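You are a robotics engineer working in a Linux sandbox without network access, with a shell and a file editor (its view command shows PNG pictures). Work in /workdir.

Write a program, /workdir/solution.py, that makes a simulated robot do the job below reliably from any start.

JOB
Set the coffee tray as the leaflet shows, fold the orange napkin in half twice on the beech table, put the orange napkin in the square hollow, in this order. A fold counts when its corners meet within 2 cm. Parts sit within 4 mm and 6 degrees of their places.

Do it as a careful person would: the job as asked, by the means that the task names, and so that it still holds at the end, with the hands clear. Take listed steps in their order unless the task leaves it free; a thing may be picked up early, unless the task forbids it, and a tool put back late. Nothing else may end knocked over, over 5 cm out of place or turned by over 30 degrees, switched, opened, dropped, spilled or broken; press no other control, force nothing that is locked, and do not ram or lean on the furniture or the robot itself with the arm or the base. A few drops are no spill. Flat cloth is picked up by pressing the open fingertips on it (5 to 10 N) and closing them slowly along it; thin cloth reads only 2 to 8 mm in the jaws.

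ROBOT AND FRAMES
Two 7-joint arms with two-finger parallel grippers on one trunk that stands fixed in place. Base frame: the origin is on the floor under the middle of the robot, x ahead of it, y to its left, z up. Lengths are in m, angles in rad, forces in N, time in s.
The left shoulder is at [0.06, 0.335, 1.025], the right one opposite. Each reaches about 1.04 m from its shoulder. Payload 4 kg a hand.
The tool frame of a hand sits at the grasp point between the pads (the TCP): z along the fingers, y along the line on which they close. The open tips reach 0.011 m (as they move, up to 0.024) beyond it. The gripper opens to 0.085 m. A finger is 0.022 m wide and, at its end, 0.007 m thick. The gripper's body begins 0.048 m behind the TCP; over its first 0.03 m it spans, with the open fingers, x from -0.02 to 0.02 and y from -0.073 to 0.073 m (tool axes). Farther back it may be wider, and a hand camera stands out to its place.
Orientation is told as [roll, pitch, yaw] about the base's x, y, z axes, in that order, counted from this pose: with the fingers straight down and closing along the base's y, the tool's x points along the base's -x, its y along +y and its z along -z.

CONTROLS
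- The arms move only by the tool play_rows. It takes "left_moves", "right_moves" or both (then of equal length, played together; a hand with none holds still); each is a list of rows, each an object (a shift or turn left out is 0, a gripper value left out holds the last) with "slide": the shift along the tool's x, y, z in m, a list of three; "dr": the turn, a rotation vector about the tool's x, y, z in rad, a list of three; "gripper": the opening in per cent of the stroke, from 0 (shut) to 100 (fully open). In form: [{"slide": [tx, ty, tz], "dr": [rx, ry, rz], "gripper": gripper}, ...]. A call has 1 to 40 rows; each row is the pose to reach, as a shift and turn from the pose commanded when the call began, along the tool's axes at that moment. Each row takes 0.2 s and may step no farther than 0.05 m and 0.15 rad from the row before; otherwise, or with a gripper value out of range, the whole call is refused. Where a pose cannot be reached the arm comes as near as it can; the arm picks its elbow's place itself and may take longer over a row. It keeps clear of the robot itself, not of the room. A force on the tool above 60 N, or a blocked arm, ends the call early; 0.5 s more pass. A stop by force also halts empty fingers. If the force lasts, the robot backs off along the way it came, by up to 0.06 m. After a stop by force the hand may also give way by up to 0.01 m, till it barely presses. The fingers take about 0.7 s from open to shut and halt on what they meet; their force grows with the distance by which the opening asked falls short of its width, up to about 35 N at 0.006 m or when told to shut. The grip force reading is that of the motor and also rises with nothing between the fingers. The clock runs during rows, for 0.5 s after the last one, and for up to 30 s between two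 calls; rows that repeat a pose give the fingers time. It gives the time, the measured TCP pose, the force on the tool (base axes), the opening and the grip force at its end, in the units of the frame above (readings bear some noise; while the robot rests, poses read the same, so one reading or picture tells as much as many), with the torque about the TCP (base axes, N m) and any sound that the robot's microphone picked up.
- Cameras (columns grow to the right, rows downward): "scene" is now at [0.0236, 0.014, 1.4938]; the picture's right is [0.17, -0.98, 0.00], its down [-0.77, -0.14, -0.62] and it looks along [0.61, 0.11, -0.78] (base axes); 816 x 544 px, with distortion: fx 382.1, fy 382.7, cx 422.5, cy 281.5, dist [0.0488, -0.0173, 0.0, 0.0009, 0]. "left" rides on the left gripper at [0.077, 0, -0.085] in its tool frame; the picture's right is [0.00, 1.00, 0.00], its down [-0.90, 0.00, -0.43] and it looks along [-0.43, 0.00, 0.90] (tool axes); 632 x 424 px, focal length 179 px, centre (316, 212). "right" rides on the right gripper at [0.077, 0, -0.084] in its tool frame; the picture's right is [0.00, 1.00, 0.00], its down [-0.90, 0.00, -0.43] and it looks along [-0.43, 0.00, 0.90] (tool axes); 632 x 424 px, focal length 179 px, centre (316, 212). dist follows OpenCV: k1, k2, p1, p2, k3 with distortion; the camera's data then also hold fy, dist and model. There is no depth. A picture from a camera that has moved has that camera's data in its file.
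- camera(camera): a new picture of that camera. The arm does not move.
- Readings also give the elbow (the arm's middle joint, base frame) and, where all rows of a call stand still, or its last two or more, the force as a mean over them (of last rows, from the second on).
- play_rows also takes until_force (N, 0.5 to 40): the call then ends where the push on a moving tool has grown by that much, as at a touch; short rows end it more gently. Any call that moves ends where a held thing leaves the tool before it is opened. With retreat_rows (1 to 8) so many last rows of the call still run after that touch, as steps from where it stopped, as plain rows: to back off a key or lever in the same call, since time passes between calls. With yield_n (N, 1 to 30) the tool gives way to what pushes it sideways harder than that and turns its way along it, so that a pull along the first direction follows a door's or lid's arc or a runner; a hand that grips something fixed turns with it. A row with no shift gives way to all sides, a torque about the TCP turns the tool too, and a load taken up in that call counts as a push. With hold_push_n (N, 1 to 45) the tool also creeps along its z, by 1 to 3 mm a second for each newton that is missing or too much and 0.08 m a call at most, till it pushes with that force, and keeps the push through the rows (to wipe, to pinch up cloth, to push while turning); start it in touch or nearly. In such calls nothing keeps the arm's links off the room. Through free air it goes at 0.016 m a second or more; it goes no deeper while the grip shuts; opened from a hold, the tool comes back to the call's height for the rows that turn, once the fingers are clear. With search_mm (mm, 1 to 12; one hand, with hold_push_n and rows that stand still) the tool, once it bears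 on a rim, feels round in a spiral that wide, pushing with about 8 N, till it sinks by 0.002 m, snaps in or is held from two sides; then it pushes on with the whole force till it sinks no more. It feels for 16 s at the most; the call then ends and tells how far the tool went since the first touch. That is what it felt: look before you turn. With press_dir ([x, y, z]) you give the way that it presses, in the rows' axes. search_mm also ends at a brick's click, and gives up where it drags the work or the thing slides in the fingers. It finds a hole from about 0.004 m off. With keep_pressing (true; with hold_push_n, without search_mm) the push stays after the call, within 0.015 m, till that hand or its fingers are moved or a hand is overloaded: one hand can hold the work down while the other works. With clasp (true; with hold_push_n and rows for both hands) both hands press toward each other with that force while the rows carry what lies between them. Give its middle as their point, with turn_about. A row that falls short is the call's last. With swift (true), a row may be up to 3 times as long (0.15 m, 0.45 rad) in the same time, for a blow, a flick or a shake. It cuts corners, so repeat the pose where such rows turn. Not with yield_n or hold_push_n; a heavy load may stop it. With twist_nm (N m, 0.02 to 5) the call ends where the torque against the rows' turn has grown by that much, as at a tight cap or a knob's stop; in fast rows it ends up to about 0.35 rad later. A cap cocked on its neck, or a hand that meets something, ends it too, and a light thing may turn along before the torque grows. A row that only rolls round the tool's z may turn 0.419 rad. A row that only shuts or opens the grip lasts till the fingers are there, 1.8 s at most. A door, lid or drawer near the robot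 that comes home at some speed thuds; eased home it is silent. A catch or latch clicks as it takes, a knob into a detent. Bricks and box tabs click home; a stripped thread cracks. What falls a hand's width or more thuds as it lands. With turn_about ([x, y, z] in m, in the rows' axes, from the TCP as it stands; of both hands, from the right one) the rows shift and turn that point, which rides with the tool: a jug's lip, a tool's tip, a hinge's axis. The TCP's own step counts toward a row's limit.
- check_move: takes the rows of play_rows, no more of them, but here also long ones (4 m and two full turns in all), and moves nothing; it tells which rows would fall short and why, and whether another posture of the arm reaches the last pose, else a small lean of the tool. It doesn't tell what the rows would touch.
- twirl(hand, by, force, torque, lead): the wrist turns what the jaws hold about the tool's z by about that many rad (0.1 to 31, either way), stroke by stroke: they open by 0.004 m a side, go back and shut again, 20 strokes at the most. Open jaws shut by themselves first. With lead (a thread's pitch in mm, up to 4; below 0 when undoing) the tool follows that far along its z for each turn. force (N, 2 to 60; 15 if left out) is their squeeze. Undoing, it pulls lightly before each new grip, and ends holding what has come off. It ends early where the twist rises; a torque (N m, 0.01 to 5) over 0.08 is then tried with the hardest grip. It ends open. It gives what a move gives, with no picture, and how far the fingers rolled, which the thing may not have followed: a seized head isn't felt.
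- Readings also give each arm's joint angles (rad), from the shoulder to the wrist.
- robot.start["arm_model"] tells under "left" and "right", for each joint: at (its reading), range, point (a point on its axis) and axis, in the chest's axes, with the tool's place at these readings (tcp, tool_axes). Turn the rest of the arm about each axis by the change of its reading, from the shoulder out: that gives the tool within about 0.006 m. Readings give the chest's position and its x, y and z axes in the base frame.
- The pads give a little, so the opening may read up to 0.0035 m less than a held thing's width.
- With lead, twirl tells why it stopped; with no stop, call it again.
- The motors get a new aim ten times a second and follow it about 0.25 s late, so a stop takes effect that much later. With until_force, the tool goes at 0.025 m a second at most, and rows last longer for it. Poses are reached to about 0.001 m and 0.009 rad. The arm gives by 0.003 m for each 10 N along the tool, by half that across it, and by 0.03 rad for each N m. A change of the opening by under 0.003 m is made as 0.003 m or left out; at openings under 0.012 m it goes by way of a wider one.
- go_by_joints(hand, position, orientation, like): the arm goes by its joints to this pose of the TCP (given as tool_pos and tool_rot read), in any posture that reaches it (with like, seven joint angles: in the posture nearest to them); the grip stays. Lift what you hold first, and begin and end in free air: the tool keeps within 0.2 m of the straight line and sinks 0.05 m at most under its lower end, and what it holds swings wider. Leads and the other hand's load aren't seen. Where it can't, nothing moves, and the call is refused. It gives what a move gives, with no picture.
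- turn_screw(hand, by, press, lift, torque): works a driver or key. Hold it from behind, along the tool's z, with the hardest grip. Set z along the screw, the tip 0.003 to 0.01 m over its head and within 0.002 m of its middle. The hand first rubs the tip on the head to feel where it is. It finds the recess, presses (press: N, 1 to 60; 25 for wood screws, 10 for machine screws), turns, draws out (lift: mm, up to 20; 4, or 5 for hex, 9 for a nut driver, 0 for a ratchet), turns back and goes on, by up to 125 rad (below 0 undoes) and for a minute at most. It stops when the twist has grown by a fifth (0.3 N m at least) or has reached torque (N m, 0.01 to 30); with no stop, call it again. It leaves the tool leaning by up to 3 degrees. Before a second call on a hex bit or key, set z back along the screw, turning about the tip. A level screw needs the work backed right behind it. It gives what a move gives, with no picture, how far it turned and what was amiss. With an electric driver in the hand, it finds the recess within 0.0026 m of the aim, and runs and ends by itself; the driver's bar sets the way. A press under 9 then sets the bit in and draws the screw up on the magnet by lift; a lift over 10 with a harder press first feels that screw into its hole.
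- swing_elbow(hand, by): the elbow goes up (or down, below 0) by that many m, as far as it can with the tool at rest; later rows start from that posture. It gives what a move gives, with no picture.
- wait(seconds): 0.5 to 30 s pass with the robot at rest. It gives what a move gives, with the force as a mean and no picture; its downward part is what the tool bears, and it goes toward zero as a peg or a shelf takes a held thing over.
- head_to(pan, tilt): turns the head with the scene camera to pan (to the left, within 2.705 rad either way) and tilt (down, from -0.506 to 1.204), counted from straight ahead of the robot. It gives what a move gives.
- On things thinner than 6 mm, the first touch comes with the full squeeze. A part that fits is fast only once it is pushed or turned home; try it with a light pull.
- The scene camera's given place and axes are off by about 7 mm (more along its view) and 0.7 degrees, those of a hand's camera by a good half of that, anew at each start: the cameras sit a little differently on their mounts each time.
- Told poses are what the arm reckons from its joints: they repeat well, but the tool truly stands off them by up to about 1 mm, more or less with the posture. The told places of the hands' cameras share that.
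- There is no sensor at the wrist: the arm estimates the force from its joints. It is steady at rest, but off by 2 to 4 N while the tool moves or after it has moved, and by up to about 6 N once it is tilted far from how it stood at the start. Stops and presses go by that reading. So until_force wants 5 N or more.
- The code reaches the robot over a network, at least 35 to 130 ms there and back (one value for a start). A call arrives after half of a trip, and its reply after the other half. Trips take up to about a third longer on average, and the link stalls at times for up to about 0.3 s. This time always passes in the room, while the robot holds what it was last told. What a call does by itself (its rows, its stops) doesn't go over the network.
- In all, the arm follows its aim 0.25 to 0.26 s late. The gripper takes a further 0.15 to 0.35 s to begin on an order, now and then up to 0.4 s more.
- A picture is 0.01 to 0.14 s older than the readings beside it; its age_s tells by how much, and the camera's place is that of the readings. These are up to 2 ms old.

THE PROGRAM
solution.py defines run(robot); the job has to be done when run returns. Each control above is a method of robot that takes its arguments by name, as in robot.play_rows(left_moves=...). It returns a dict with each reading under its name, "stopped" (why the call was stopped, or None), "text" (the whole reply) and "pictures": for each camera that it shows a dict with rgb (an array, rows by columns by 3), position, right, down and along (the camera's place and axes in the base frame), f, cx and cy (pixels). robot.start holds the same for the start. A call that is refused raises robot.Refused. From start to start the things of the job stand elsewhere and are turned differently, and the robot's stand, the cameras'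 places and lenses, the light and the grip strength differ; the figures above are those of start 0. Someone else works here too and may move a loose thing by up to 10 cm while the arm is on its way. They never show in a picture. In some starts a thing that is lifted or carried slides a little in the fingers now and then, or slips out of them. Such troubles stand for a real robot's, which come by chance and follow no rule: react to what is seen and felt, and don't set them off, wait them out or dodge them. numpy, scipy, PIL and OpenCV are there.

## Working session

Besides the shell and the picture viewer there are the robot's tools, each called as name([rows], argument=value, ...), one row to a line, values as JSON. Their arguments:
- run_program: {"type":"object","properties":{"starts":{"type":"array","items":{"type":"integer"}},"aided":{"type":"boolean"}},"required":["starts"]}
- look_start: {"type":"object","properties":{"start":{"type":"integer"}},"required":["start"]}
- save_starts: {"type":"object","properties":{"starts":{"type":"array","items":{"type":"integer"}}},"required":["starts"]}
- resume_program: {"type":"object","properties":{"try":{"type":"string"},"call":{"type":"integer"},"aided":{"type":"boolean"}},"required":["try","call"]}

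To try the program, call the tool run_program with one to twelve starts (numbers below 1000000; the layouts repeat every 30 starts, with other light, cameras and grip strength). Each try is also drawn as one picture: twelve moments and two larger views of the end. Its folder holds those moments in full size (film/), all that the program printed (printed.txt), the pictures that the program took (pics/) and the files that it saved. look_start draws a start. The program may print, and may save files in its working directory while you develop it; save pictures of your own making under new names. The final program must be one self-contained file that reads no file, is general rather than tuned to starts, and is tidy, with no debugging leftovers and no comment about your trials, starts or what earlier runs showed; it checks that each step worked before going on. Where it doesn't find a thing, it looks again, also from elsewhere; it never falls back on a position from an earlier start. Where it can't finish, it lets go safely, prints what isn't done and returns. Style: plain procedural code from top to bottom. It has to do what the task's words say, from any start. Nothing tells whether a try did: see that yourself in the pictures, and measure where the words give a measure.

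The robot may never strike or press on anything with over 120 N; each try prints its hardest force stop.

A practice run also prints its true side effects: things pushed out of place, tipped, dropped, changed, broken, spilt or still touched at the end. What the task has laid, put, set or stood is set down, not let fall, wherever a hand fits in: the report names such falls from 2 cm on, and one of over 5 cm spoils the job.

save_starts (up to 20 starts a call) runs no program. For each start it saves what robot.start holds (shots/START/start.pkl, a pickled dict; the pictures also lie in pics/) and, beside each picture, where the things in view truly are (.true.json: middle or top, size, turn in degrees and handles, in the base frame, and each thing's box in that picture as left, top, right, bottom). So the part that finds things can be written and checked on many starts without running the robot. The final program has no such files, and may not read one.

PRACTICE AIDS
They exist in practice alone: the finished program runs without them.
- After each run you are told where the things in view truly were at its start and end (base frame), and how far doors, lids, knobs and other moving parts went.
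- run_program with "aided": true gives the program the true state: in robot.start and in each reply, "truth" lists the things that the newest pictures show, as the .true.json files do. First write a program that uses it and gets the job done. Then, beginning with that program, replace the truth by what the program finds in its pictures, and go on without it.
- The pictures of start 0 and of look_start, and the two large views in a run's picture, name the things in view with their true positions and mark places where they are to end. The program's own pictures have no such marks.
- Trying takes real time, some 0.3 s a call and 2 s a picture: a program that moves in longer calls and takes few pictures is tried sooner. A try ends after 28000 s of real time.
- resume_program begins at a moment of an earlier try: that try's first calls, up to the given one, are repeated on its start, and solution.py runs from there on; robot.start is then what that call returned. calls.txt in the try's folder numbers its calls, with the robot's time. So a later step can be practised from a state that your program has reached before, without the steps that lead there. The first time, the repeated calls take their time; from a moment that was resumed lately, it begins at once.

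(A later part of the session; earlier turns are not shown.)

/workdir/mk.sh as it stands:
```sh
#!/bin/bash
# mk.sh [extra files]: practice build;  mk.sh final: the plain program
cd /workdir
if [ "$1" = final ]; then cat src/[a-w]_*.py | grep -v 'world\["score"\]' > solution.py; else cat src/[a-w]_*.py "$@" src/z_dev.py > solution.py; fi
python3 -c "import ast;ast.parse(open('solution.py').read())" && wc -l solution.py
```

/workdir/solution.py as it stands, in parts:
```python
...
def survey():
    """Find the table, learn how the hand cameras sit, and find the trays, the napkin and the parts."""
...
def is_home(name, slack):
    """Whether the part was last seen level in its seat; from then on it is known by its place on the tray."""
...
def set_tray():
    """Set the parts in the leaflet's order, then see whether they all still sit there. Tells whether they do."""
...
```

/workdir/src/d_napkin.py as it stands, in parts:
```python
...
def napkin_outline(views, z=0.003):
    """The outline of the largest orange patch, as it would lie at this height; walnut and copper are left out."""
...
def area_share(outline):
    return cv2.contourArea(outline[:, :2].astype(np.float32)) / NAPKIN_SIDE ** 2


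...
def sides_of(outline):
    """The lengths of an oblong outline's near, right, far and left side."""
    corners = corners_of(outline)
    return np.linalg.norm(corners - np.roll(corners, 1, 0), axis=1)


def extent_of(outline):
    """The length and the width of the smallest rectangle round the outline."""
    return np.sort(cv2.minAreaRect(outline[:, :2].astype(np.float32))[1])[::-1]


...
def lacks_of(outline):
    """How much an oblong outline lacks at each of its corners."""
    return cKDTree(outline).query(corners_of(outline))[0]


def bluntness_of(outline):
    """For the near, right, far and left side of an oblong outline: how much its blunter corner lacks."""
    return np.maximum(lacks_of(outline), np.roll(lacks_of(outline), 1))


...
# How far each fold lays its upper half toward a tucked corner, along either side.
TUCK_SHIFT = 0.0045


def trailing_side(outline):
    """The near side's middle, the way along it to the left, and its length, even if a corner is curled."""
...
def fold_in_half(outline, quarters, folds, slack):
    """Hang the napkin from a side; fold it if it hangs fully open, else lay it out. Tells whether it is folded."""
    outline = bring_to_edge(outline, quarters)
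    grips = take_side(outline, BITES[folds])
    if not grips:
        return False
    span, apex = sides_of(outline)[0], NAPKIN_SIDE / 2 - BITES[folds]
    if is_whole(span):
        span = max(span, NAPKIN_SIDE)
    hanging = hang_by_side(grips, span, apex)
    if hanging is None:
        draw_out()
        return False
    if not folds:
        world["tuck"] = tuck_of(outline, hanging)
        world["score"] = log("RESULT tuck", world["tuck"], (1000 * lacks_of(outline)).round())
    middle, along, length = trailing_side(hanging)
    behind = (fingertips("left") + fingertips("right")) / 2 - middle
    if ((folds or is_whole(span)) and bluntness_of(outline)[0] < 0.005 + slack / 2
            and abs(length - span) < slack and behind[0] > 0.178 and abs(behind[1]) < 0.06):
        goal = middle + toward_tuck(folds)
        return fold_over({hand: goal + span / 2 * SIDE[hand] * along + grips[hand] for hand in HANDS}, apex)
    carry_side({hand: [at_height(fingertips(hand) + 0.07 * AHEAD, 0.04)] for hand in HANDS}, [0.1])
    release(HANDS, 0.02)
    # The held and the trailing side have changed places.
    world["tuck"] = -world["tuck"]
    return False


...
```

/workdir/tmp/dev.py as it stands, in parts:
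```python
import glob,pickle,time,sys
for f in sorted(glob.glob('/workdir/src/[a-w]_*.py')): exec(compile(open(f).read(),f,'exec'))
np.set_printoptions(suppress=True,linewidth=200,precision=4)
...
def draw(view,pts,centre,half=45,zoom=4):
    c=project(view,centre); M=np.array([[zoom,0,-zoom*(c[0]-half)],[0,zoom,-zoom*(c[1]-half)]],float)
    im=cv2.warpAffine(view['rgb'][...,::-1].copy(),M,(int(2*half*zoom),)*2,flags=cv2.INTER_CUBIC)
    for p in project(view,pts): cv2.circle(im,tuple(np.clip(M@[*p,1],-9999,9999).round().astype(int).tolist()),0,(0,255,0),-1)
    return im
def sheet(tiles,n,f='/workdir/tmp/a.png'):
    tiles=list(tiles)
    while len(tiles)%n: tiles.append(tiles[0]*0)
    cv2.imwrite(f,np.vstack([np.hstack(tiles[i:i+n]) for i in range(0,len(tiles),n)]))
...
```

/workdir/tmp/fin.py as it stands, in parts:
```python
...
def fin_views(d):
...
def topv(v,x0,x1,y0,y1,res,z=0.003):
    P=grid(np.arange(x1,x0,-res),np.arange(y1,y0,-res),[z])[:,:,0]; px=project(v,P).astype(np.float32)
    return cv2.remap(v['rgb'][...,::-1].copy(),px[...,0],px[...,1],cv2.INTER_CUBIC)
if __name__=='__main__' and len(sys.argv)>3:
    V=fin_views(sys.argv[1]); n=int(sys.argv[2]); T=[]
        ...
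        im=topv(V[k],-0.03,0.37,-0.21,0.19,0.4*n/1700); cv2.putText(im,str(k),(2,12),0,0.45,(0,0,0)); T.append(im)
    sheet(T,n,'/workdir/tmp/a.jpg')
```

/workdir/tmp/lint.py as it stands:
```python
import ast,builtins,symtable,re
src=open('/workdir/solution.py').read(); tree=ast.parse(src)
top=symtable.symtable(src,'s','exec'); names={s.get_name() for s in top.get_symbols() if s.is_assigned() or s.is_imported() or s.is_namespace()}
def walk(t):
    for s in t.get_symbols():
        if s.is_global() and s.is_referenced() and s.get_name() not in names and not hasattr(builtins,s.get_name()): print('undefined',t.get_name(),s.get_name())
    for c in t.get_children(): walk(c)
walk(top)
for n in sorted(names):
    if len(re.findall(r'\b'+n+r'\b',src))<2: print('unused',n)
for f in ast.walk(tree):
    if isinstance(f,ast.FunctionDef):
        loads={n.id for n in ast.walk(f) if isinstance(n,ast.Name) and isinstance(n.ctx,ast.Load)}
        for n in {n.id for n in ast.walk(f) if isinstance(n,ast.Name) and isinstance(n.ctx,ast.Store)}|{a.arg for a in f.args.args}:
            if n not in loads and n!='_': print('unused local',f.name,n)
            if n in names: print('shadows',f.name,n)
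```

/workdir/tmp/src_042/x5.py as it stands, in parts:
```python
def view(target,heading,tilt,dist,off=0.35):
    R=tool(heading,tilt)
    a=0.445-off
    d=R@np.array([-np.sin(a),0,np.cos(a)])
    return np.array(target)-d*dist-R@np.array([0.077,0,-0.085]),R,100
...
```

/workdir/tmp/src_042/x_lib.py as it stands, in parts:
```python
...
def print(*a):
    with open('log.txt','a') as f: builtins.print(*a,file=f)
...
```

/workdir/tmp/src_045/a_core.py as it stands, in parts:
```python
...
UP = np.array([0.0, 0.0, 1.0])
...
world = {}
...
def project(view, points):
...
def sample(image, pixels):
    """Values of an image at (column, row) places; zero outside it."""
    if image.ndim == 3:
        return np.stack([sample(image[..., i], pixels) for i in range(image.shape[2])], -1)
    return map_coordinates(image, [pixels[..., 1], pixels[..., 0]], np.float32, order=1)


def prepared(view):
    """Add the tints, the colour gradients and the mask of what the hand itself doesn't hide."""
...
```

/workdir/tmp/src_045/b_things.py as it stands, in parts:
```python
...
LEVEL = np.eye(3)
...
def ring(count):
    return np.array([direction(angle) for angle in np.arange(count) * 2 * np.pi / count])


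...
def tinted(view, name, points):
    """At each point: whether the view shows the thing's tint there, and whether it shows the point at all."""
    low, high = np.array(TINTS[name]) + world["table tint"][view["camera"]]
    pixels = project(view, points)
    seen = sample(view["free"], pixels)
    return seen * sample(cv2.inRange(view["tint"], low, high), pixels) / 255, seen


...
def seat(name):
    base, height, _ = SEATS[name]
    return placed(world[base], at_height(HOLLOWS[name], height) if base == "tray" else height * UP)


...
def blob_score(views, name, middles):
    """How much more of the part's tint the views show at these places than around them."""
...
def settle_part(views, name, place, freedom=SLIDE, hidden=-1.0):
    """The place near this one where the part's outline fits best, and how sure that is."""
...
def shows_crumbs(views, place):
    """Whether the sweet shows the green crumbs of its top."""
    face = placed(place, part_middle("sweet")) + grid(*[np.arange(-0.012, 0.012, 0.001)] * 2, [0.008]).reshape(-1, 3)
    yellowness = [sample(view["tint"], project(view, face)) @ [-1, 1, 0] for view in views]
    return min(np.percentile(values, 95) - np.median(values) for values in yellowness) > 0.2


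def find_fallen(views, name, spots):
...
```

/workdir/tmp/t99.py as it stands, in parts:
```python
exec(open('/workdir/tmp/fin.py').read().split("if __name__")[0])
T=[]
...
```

View /workdir/runs/045_start122/film.png

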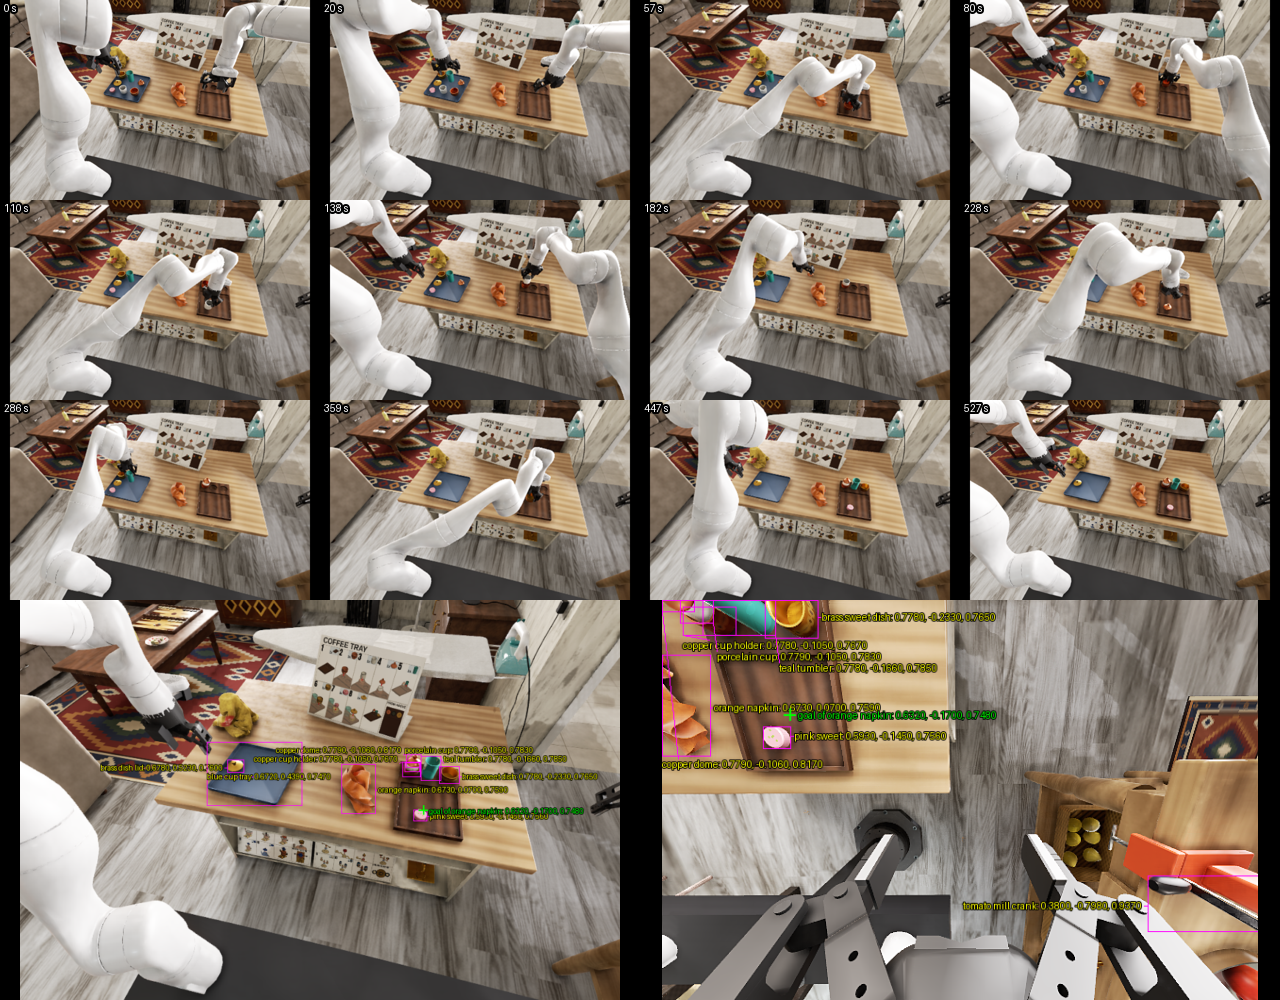

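View /workdir/runs/045_start116/film.png

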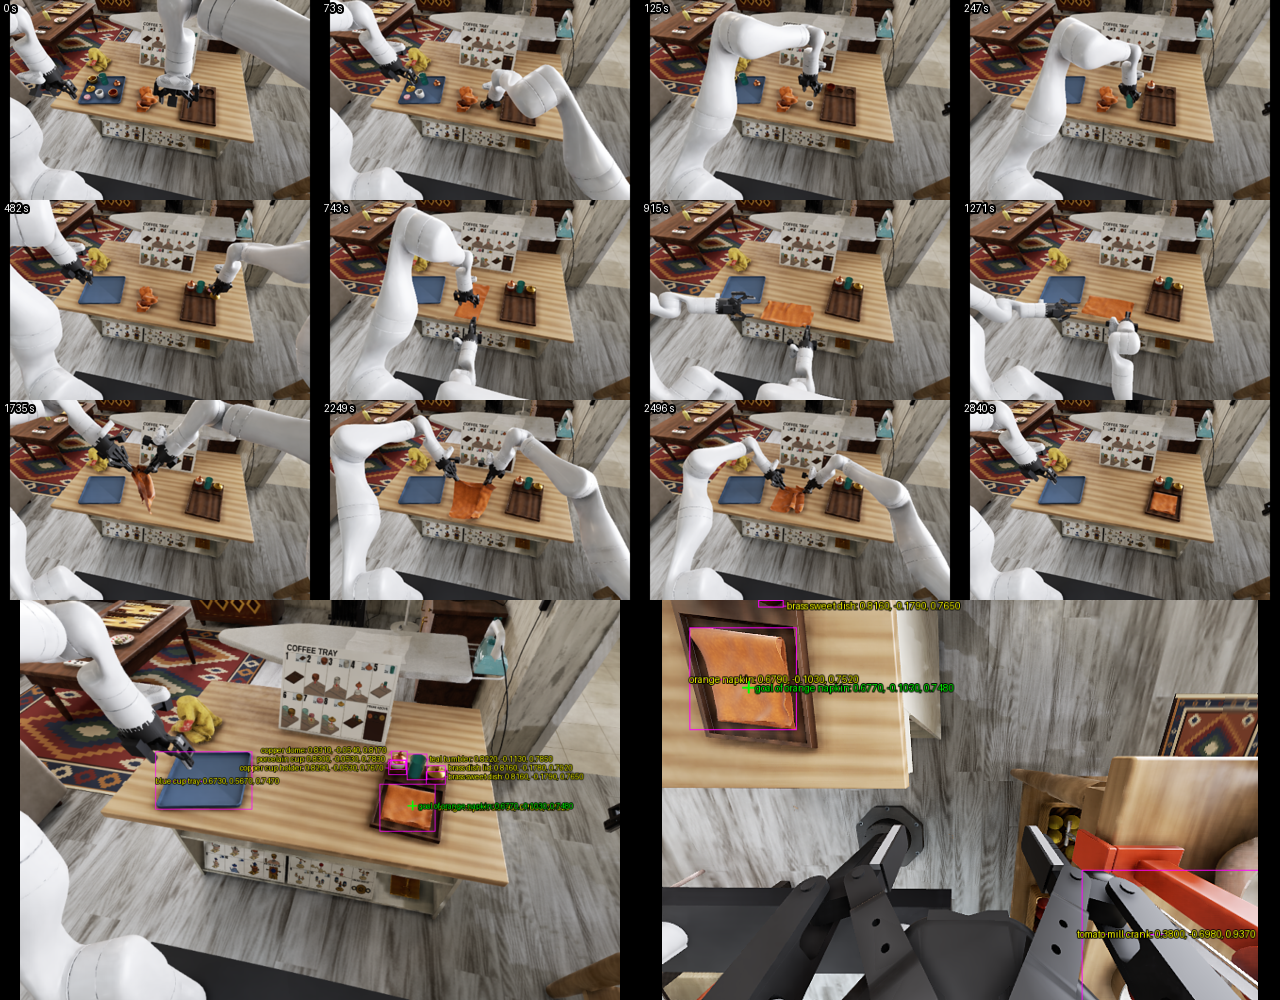

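```bash
cd /workdir && cat > tmp/t101.py <<'E'
exec(open('/workdir/tmp/fin.py').read().split("if __name__")[0])
T=[]
for s,first in ((118,460),(119,505)):
    V=fin_views(f'045_start{s}'); ks=sorted(V)
    for a,b in zip(ks,ks[1:]):
        if a>first and b==a+2 and V[a]['camera']=='left' and V[b]['camera']=='right':
            W=[prepared(V[a]),prepared(V[b])]; o=napkin_outline(W); print(s,a,round(area_share(o),2),(1000*sides_of(o)).round(),(1000*lacks_of(o)).round(),V[a]['tool'][0].round(2),(1000*extent_of(o)).round())
            im=topv(V[a],-0.03,0.35,-0.19,0.19,0.0018)[:211,:211].copy(); im[:,105:]=topv(V[b],-0.03,0.35,-0.19,0.19,0.0018)[:211,105:211]; cv2.putText(im,f'{s} {a}',(2,12),0,0.45,(0,0,0)); T.append(im)
sheet(T,8,'tmp/a.jpg')
E
python3 tmp/t101.py &
cat > tmp/t102.py <<'E'
exec(open('/workdir/tmp/fin.py').read().split("if __name__")[0])
V=fin_views('045_start122'); T=[]; world['heap']=np.zeros((0,3)); print(world['table tint'])
for n in ('holder','cup','dome','tumbler','dish'): world[n]=seat(n),LEVEL
p=np.array([0.593-0.48,-0.145-0.13,0.008])
for k in (347,351,354,357,360,364,371,374,382,385):
    v=prepared({**V[k],'opening':0.085})
    t=sample(v['tint'],project(v,p+0.016*UP+0.01*ring(12)))-world['table tint'][v['camera']]
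    pl,sc=settle_part([v],'sweet',(p,LEVEL))
    print(k,v['tool'][0].round(2),np.median(t,0).round(2),np.median(sample(v['rgb'].astype(np.float32),project(v,p+0.016*UP+0.01*ring(12))),0).round(),pl[0],round(sc,2),blob_score([v],'sweet',(pl[0]+0.008*UP)[None]).round(2))
    T.append(draw(v,np.zeros((0,3)),p,40,3))
sheet(T,5,'tmp/b.jpg')
E
python3 tmp/t102.py; wait
```

```text
{'left': array([0.1694, 0.3236, 5.286 ], dtype=float32), 'right': array([0.1474, 0.2913, 5.4887], dtype=float32)}
347 [ 0.04 -0.31  0.11] [-0.14 -0.3   0.08] [255. 252. 255.] [ 0.1132 -0.2756  0.008 ] 0.0 [0.]
351 [ 0.06 -0.29  0.18] [-0.15 -0.29  0.08] [255. 254. 254.] [ 0.1138 -0.2763  0.008 ] 0.0 [0.]
354 [ 0.06 -0.4   0.18] [-0.13 -0.31  0.08] [255. 249. 255.] [ 0.1134 -0.276   0.008 ] 0.0 [0.]
357 [ 0.07 -0.17  0.18] [-0.15 -0.29  0.08] [255. 255. 254.] [ 0.1139 -0.276   0.008 ] 0.2 [0.09]
360 [ 0.28 -0.4   0.18] [-0.11 -0.27 -0.6 ] [125. 120. 118.] [ 0.101  -0.2793  0.008 ] 0.0 [0.]
364 [ 0.26 -0.17  0.17] [-0.1  -0.32  0.08] [255. 242. 251.] [ 0.1147 -0.2754  0.008 ] 0.31 [0.13]
371 [ 0.02 -0.26  0.14] [-0.09 -0.33  0.08] [255. 240. 250.] [ 0.1134 -0.2754  0.008 ] 0.09 [0.03]
374 [ 0.05 -0.35  0.14] [-0.15 -0.29  0.08] [255. 255. 254.] [ 0.1134 -0.2764  0.008 ] 0.0 [0.]
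382 [ 0.01 -0.21  0.14] [-0.06 -0.33  0.08] [255. 232. 241.] [ 0.1135 -0.2756  0.008 ] 0.96 [0.85]
385 [ 0.05 -0.29  0.14] [-0.1  -0.33  0.08] [255. 244. 254.] [ 0.1135 -0.2756  0.008 ] 0.0 [0.]
118 464 0.77 [284. 280. 248. 236.] [ 3. 12.  3. 10.] [0.15 0.19 0.22] [281. 279.]
118 474 0.83 [282. 279. 247. 271.] [ 3. 12.  9.  8.] [0.15 0.19 0.22] [289. 282.]
118 493 0.52 [289. 159. 305. 148.] [11.  0.  5.  7.] [0.22 0.13 0.15] [304. 173.]
118 505 1.0 [291. 292. 294. 297.] [7. 2. 4. 3.] [0.15 0.19 0.22] [300. 295.]
118 548 0.41 [107. 288. 109. 255.] [15. 19. 21. 15.] [0.15 0.19 0.22] [294. 173.]
118 573 0.81 [282. 269. 195. 293.] [ 7. 19.  6.  3.] [0.15 0.19 0.22] [294. 281.]
118 582 0.84 [282. 277. 198. 290.] [ 6. 17.  5.  4.] [0.15 0.19 0.21] [294. 282.]
118 601 0.56 [289. 208. 256. 228.] [ 8.  3.  4. 11.] [0.22 0.13 0.15] [314. 223.]
118 612 0.51 [296. 153. 299. 143.] [4. 5. 2. 8.] [0.15 0.19 0.22] [300. 154.]
118 622 0.51 [147. 292. 149. 299.] [10.  5.  4.  3.] [0.15 0.19 0.21] [301. 153.]
118 631 0.51 [147. 292. 147. 300.] [11.  5.  3.  4.] [0.15 0.19 0.22] [300. 152.]
118 650 0.34 [151. 183. 184. 210.] [4. 0. 9. 1.] [0.22 0.06 0.15] [212. 182.]
118 661 0.26 [152. 154. 153. 149.] [9. 3. 3. 4.] [0.15 0.19 0.22] [154. 154.]
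119 509 1.02 [294. 294. 296. 293.] [ 2.  2.  5. 12.] [0.15 0.19 0.22] [299. 296.]
119 519 0.98 [287. 288. 286. 296.] [ 2.  4. 21.  3.] [0.15 0.2  0.22] [300. 289.]
119 528 1.0 [288. 293. 294. 296.] [ 2.  3. 17.  2.] [0.15 0.19 0.22] [297. 294.]
119 547 0.59 [293. 176. 305. 155.] [ 3.  7. 26. 18.] [0.22 0.14 0.15] [305. 187.]
119 559 1.02 [285. 294. 297. 297.] [ 3.  0.  2. 17.] [0.15 0.19 0.22] [298. 297.]
119 568 0.94 [286. 293. 264. 285.] [ 4.  3. 16.  5.] [0.15 0.19 0.22] [302. 286.]
119 578 0.98 [284. 294. 291. 281.] [ 3.  2. 18.  2.] [0.15 0.19 0.22] [302. 291.]
119 597 0.55 [292. 175. 313. 143.] [ 2.  0. 13. 14.] [0.22 0.14 0.15] [313. 196.]
119 602 0.57 [293. 173. 309. 164.] [ 1.  0. 20. 14.] [0.24 0.13 0.15] [312. 199.]
119 613 1.02 [297. 293. 300. 292.] [ 2.  4.  4. 14.] [0.15 0.19 0.22] [300. 296.]
119 623 0.97 [277. 294. 287. 298.] [ 2.  4. 19.  3.] [0.15 0.2  0.21] [298. 289.]
119 632 1.0 [285. 297. 294. 294.] [ 5.  3. 17.  2.] [0.15 0.2  0.22] [298. 294.]
119 651 0.67 [299. 212. 264. 253.] [ 5.  1.  7. 18.] [0.22 0.14 0.15] [320. 260.]
119 662 1.02 [294. 296. 296. 295.] [ 3.  1.  4. 21.] [0.15 0.19 0.21] [297. 297.]
119 672 0.94 [289. 292. 266. 286.] [ 4.  4. 16.  4.] [0.15 0.19 0.22] [301. 289.]
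119 681 0.98 [287. 294. 288. 281.] [ 3.  2. 18.  2.] [0.15 0.19 0.22] [301. 288.]
119 700 0.57 [295. 176. 235. 218.] [ 4.  0.  5. 17.] [0.22 0.14 0.15] [303. 219.]
119 711 0.51 [300. 146. 299. 150.] [11.  2.  5. 11.] [0.15 0.19 0.21] [306. 154.]
119 720 0.51 [299. 147. 299. 146.] [8. 3. 6. 9.] [0.15 0.19 0.22] [302. 152.]
119 730 0.51 [146. 292. 150. 302.] [ 7. 11.  4.  5.] [0.15 0.19 0.22] [302. 155.]
119 748 0.38 [148. 219. 188. 224.] [ 4.  9. 14.  0.] [0.22 0.06 0.15] [223. 195.]
119 760 0.26 [149. 146. 152. 149.] [4. 5. 5. 6.] [0.15 0.19 0.21] [154. 153.]
```

View /workdir/tmp/a.jpg

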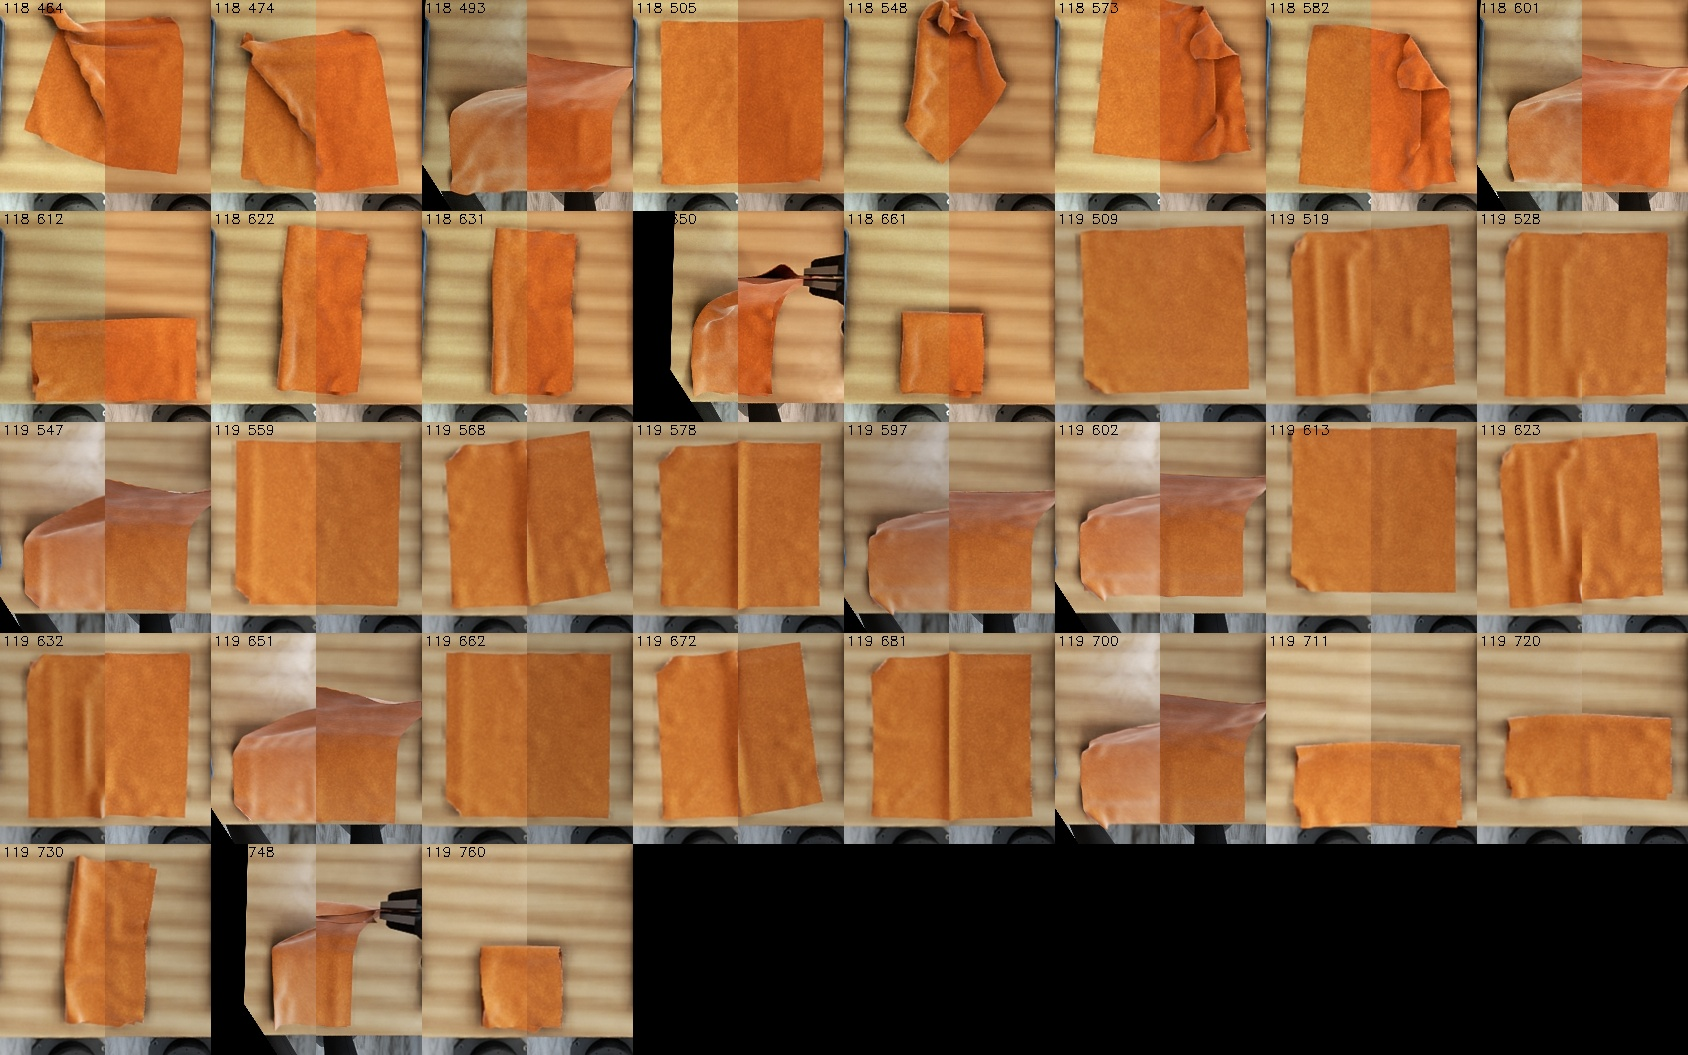

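View /workdir/tmp/b.jpg

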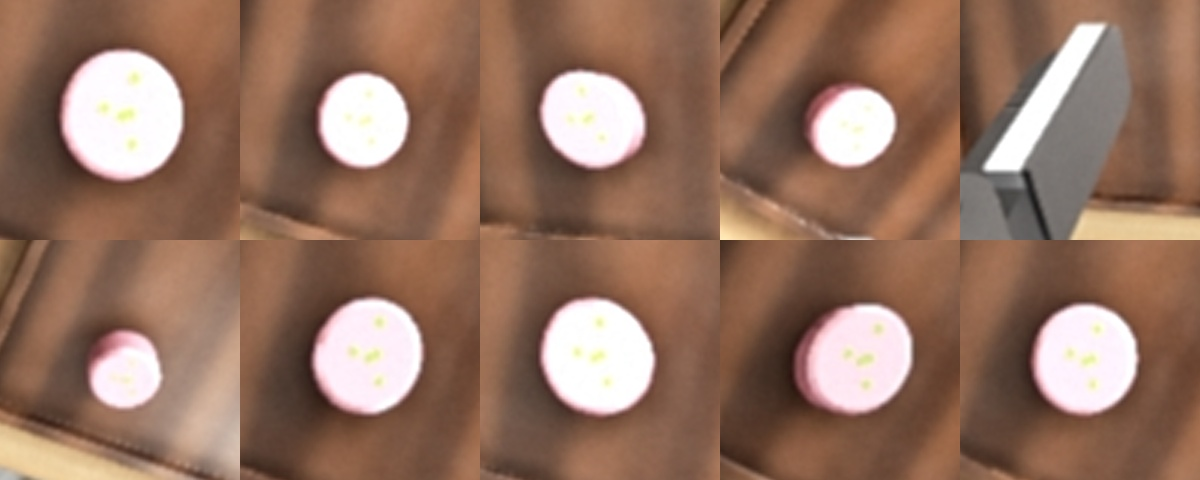

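```bash
cd /workdir && python3 - <<'E'
def rep(p,a,b):
    p='/workdir/src/'+p; s=open(p).read(); assert s.count(a)==1,(a,s.count(a)); open(p,'w').write(s.replace(a,b))
rep('b_things.py','''    pixels = project(view, points)
    seen = sample(view["free"], pixels)
    return seen * sample(cv2.inRange(view["tint"], low, high), pixels) / 255, seen
''','''    mask = cv2.inRange(view["tint"], low, high)
    if name == "sweet":
        # On dark ground its pale pink may be overexposed to white.
        mask |= cv2.inRange(view["rgb"], (250, 230, 235), (255, 255, 255))
    pixels = project(view, points)
    seen = sample(view["free"], pixels)
    return seen * sample(mask, pixels) / 255, seen
''')
rep('d_napkin.py','''TUCK_SHIFT = 0.0045
''','''TUCK_SHIFT = 0.0045
# A tucked corner that lacks more than this can't meet the others.
TUCK_LIMIT = 0.0155
''')
rep('d_napkin.py','''bluntness_of(outline)[0] < 0.005 + slack / 2
''','''bluntness_of(outline)[0] < 0.005 + slack / 2
            and (folds or not world["tuck"] or bluntness_of(outline)[2] < TUCK_LIMIT)
''')
E
./mk.sh final; awk 'length>120' solution.py; python3 tmp/t102.py | cut -c1-130
python3 - <<'E'
import pickle
p=pickle.load(open('/workdir/shots/0/start.pkl','rb'))['pictures']['left']['rgb']; print(p.dtype,p.flags['C_CONTIGUOUS'])
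E
(for s in 20 25 27 28; do echo "$s: $(python3 tmp/replay.py 041_start$s 2>&1 | sed 's/.*; //' | tr '\n' '|')"; done) & (for s in 29 35 38 49; do echo "$s: $(python3 tmp/replay.py 041_start$s 2>&1 | sed 's/.*; //' | tr '\n' '|')"; done); wait
```

```text
1888 solution.py
{'left': array([0.1694, 0.3236, 5.286 ], dtype=float32), 'right': array([0.1474, 0.2913, 5.4887], dtype=float32)}
347 [ 0.04 -0.31  0.11] [-0.14 -0.3   0.08] [255. 252. 255.] [ 0.1132 -0.2756  0.008 ] 1.0 [0.96]
351 [ 0.06 -0.29  0.18] [-0.15 -0.29  0.08] [255. 254. 254.] [ 0.1138 -0.2763  0.008 ] 1.0 [0.97]
354 [ 0.06 -0.4   0.18] [-0.13 -0.31  0.08] [255. 249. 255.] [ 0.1134 -0.276   0.008 ] 1.0 [0.91]
357 [ 0.07 -0.17  0.18] [-0.15 -0.29  0.08] [255. 255. 254.] [ 0.1139 -0.276   0.008 ] 0.89 [0.94]
360 [ 0.28 -0.4   0.18] [-0.11 -0.27 -0.6 ] [125. 120. 118.] [ 0.101  -0.2793  0.008 ] 0.0 [0.]
364 [ 0.26 -0.17  0.17] [-0.1  -0.32  0.08] [255. 242. 251.] [ 0.1147 -0.2754  0.008 ] 1.0 [0.67]
371 [ 0.02 -0.26  0.14] [-0.09 -0.33  0.08] [255. 240. 250.] [ 0.1134 -0.2754  0.008 ] 1.0 [0.97]
374 [ 0.05 -0.35  0.14] [-0.15 -0.29  0.08] [255. 255. 254.] [ 0.1134 -0.2764  0.008 ] 1.0 [0.93]
382 [ 0.01 -0.21  0.14] [-0.06 -0.33  0.08] [255. 232. 241.] [ 0.1135 -0.2756  0.008 ] 0.96 [0.85]
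385 [ 0.05 -0.29  0.14] [-0.1  -0.33  0.08] [255. 244. 254.] [ 0.1135 -0.2756  0.008 ] 1.0 [0.97]
uint8 True
20: Done: setting the coffee tray|Done: folding the napkin twice|Done: putting the napkin in the square hollow|513 513 17|
29: Done: setting the coffee tray|Done: folding the napkin twice|Done: putting the napkin in the square hollow|551 551 18|
25: Done: setting the coffee tray|Done: folding the napkin twice|Done: putting the napkin in the square hollow|624 624 20|
35: Done: setting the coffee tray|Done: folding the napkin twice|Done: putting the napkin in the square hollow|672 672 25|
27: Done: setting the coffee tray|Done: folding the napkin twice|Done: putting the napkin in the square hollow|598 598 19|
38: Done: setting the coffee tray|Done: folding the napkin twice|Done: putting the napkin in the square hollow|529 529 22|
28: Done: setting the coffee tray|Done: folding the napkin twice|Done: putting the napkin in the square hollow|666 666 31|
49: Done: setting the coffee tray|Done: folding the napkin twice|Done: putting the napkin in the square hollow|569 569 24|
```

```bash
cd /workdir && cp solution.py tmp/final_046.py && mkdir -p tmp/src_046 && cp src/[a-w]_*.py tmp/src_046/ && sed -i "s/    T.append(draw/    print('crumbs',k,shows_crumbs([v],pl)); T.append(draw/" tmp/t102.py && python3 tmp/t102.py | grep crumbs | tr '\n' ' '
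cat > src/x14.py <<'E'


# resume harness, tray only, with a time cap
_play = play
def play(rows, **options):
    if time.time() - T0 > 1750: raise ZeroDivisionError
    return _play(rows, **options)
def do_job(done):
    survey()
    for name in ('holder', 'cup', 'dome', 'tumbler', 'dish'):
        world[name] = seat(name), LEVEL
        is_home(name, 1.0)
    done["setting the coffee tray"] = set_tray()
E
./mk.sh src/x14.py
```

```text
crumbs 347 False crumbs 351 False crumbs 354 False crumbs 357 False crumbs 360 False crumbs 364 False crumbs 371 True crumbs 374 False crumbs 382 True crumbs 385 True 1981 solution.py
```

resume_program(try="045_start122", call=363)

```text
start 122: the program ran to its end; ended at 671 s after 110 calls; force stops 0; side effects: none; picture: runs/046_start122/film.png
truly, at the start (base frame, m): copper cup holder middle [0.606, 0.363, 0.763], turned -94.0 degrees; porcelain cup middle [0.612, 0.448, 0.765], turned -94.0 degrees; copper dome middle [0.716, 0.355, 0.763], turned -94.0 degrees; teal tumbler middle [0.732, 0.437, 0.781], turned -94.0 degrees; brass sweet dish middle [0.753, 0.518, 0.761], turned -94.0 degrees; pink sweet middle [0.603, 0.529, 0.752], turned -94.0 degrees; brass dish lid middle [0.678, 0.523, 0.76], turned -94.0 degrees; orange napkin middle [0.673, 0.07, 0.759], its own corners [[0.665, 0.058, 0.741], [0.778, 0.088, 0.742], [0.651, 0.01, 0.741], [0.572, 0.044, 0.741]], 20% lying open; beech table top [0.88, 0.13, 0.74], turned -90.0 degrees; square hollow top [0.632, -0.17, 0.748], turned -90.0 degrees; walnut coffee tray middle [0.68, -0.17, 0.748], turned -90.0 degrees; blue cup tray middle [0.672, 0.438, 0.747], turned -94.0 degrees
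truly, at the end (base frame, m): copper cup holder middle [0.778, -0.105, 0.767], turned -122.0 degrees; porcelain cup middle [0.779, -0.105, 0.783], turned -148.0 degrees; copper dome middle [0.779, -0.106, 0.817], turned -125.0 degrees; teal tumbler middle [0.778, -0.166, 0.785], turned -111.0 degrees; brass sweet dish middle [0.779, -0.233, 0.765], turned -148.0 degrees; brass dish lid middle [0.779, -0.233, 0.792], turned -156.0 degrees; orange napkin middle [0.673, 0.07, 0.759], its own corners [[0.665, 0.058, 0.741], [0.778, 0.088, 0.742], [0.651, 0.01, 0.741], [0.572, 0.044, 0.741]], 20% lying open; beech table top [0.88, 0.13, 0.74], turned -90.0 degrees; square hollow top [0.632, -0.17, 0.748], turned -90.0 degrees; blue cup tray middle [0.672, 0.439, 0.747], turned -94.0 degrees; tomato mill crank middle [0.38, -0.798, 0.937], turned to 0.0 degrees (shut 0.0, open 360.0)
truly, parts that move: tomato mill crank turns from 0 (shut) to 360 (open) degrees: 0 at the start, 0 to 0 on the way, 0 at the end
Done: setting the coffee tray
Not done: folding the napkin twice
Not done: putting the napkin in the square hollow
real 1257 clock 670.7
```

```bash
cd /workdir && ./mk.sh final && cmp solution.py tmp/final_046.py && echo restored; grep -h "set_part\|< pick\|put_in_seat\|search_for\|see_seated\|find_part" runs/046_start122/log.txt | grep "<" | cut -c1-170
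```

```text
1888 solution.py
restored
  < find_part holder (([0.3051, -0.2326, 0.016], R(h0.00 t0.00)), 0.2727)  
  < find_part cup (([0.1122, -0.278, 0.008], R(h0.00 t0.00)), 0.2917)  
  < find_part dome (([0.3195, -0.2305, 0.016], R(h0.00 t0.00)), 0.2941)  
  < find_part tumbler (([0.296, -0.2952, 0.016], R(h0.00 t0.00)), 0.6037)  
  < find_part dish (([0.2945, -0.3622, 0.016], R(h0.00 t0.00)), 0.4310)  
  < find_part sweet (([0.1143, -0.2763, 0.008], R(h0.00 t0.00)), 1.0000)  
  < find_part lid (([0.1968, 0.393, 0.004], R(h0.00 t0.00)), 0.7733)  
   < find_part sweet (([0.1134, -0.2761, 0.008], R(h0.00 t0.00)), 1.0000)  ([0.1143, -0.2763, 0.008], R(h0.00 t0.00))
  < pick sweet True  
  < put_in_seat sweet True  
  < see_seated sweet None ([0.0003, -0.0031, 0.0], [0.0, 0.0], 0.4259) ([0.3013, -0.3663, 0.017], R(h0.00 t0.00))
 < set_part sweet True  
   < find_part lid (([0.1972, 0.3927, 0.004], R(h0.00 t0.00)), 1.0000)  ([0.1968, 0.393, 0.004], R(h0.00 t0.00))
  < pick lid True  
   < find_part lid (([0.1149, -0.2662, 0.008], R(h0.00 t0.00)), 0.9286)  ([0.115, -0.265, 0.008], R(h0.00 t0.00))
  < pick lid True  
  < put_in_seat lid True  
  < see_seated lid None ([0.0002, -0.0013, 0.0013], [0.0006, -0.0187], 0.9143) ([0.2996, -0.3639, 0.0373], R(h0.00 t0.02))
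 < set_part lid True  
 < see_seated lid None ([0.0004, -0.0011, 0.0013], [0.0027, -0.022], 0.9143) ([0.2995, -0.364, 0.0373], R(h0.00 t0.02))
 < see_seated tumbler None ([-0.0002, -0.0002, 0.0007], [-0.0088, 0.0003], 0.8589) ([0.299, -0.2966, 0.0087], R(h0.00 t0.01))
 < see_seated dome None ([0.0007, -0.0022, 0.0014], [-0.0272, 0.0049], 0.7059) ([0.3, -0.2366, 0.0594], R(h-0.00 t0.03))
```

```bash
cd /workdir && python3 - <<'E'
p='/workdir/src/b_things.py'; s=open(p).read()
def rep(a,b):
    global s
    assert s.count(a)==1,a; s=s.replace(a,b)
rep('"""Whether the sweet shows the green crumbs of its top."""','"""Whether the sweet shows the green crumbs of its top in all views that aren\'t overexposed there."""')
rep('''@ [-1, 1, 0] for view in views]
    return min(np.percentile(values, 95) - np.median(values) for values in yellowness) > 0.2
''','''@ [-1, 1, 0] for view in views
                  if np.median(sample(view["rgb"][..., 1], project(view, face))) < 240]
    return all(np.percentile(values, 95) - np.median(values) > 0.2 for values in yellowness)
''')
open(p,'w').write(s)
E
./mk.sh final; awk 'length>120' solution.py; python3 tmp/lint.py | grep -v shadows; grep -n 'open(\|pickle\|log("\|RESULT\|truth\|"score"' solution.py; python3 tmp/t102.py | grep crumbs | tr '\n' ' '; echo
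(for s in 20 25 27 28; do echo "$s: $(timeout 60 python3 tmp/replay.py 041_start$s 2>&1 | sed 's/.*; //' | tr '\n' '|')"; done) & (for s in 29 35 38 49; do echo "$s: $(timeout 60 python3 tmp/replay.py 041_start$s 2>&1 | sed 's/.*; //' | tr '\n' '|')"; done); wait; diff tmp/final_045.py solution.py
```

```text
1889 solution.py
crumbs 347 True crumbs 351 True crumbs 354 True crumbs 357 True crumbs 360 False crumbs 364 True crumbs 371 True crumbs 374 True crumbs 382 True crumbs 385 True 
20: Done: setting the coffee tray|Done: folding the napkin twice|Done: putting the napkin in the square hollow|513 513 17|
29: Done: setting the coffee tray|Done: folding the napkin twice|Done: putting the napkin in the square hollow|551 551 18|
25: Done: setting the coffee tray|Done: folding the napkin twice|Done: putting the napkin in the square hollow|624 624 22|
35: Done: setting the coffee tray|Done: folding the napkin twice|Done: putting the napkin in the square hollow|672 672 29|
27: Done: setting the coffee tray|Done: folding the napkin twice|Done: putting the napkin in the square hollow|598 598 26|
38: Done: setting the coffee tray|Done: folding the napkin twice|Done: putting the napkin in the square hollow|529 529 28|
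28: Done: setting the coffee tray|Done: folding the napkin twice|Done: putting the napkin in the square hollow|666 666 28|
49: Done: setting the coffee tray|Done: folding the napkin twice|Done: putting the napkin in the square hollow|569 569 20|
462a463,466
>     mask = cv2.inRange(view["tint"], low, high)
>     if name == "sweet":
>         # On dark ground its pale pink may be overexposed to white.
>         mask |= cv2.inRange(view["rgb"], (250, 230, 235), (255, 255, 255))
465c469
<     return seen * sample(cv2.inRange(view["tint"], low, high), pixels) / 255, seen
---
>     return seen * sample(mask, pixels) / 255, seen
701c705
<     """Whether the sweet shows the green crumbs of its top."""
---
>     """Whether the sweet shows the green crumbs of its top in all views that aren't overexposed there."""
703,704c707,709
<     yellowness = [sample(view["tint"], project(view, face)) @ [-1, 1, 0] for view in views]
<     return min(np.percentile(values, 95) - np.median(values) for values in yellowness) > 0.2
---
>     yellowness = [sample(view["tint"], project(view, face)) @ [-1, 1, 0] for view in views
>                   if np.median(sample(view["rgb"][..., 1], project(view, face))) < 240]
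>     return all(np.percentile(values, 95) - np.median(values) > 0.2 for values in yellowness)
1690a1696,1697
> # A tucked corner that lacks more than this can't meet the others.
> TUCK_LIMIT = 0.0155
1764a1772
>             and (folds or not world["tuck"] or bluntness_of(outline)[2] < TUCK_LIMIT)
```

View /workdir/runs/045_start123/film.png

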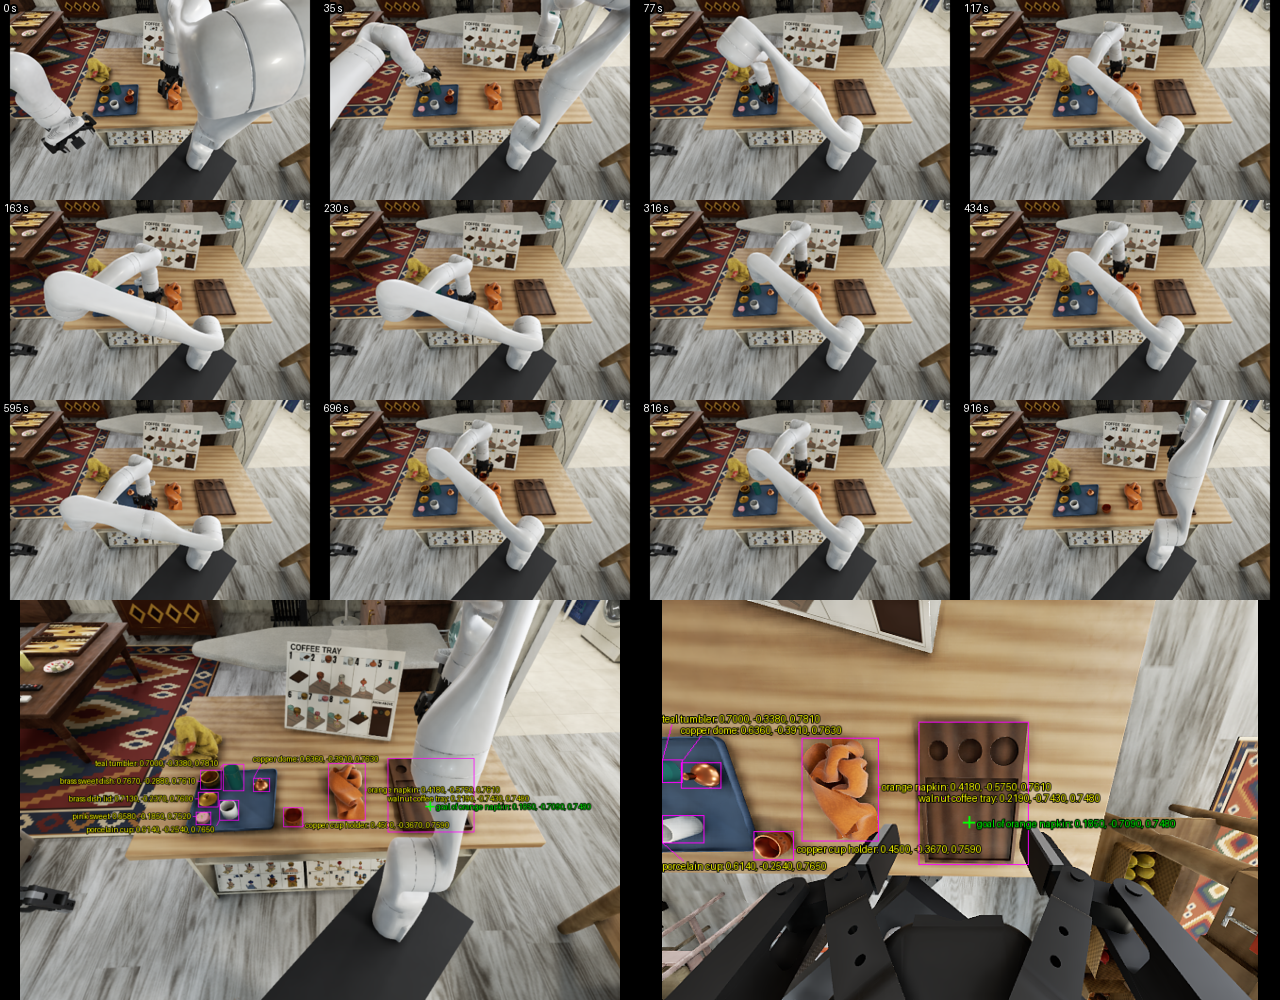

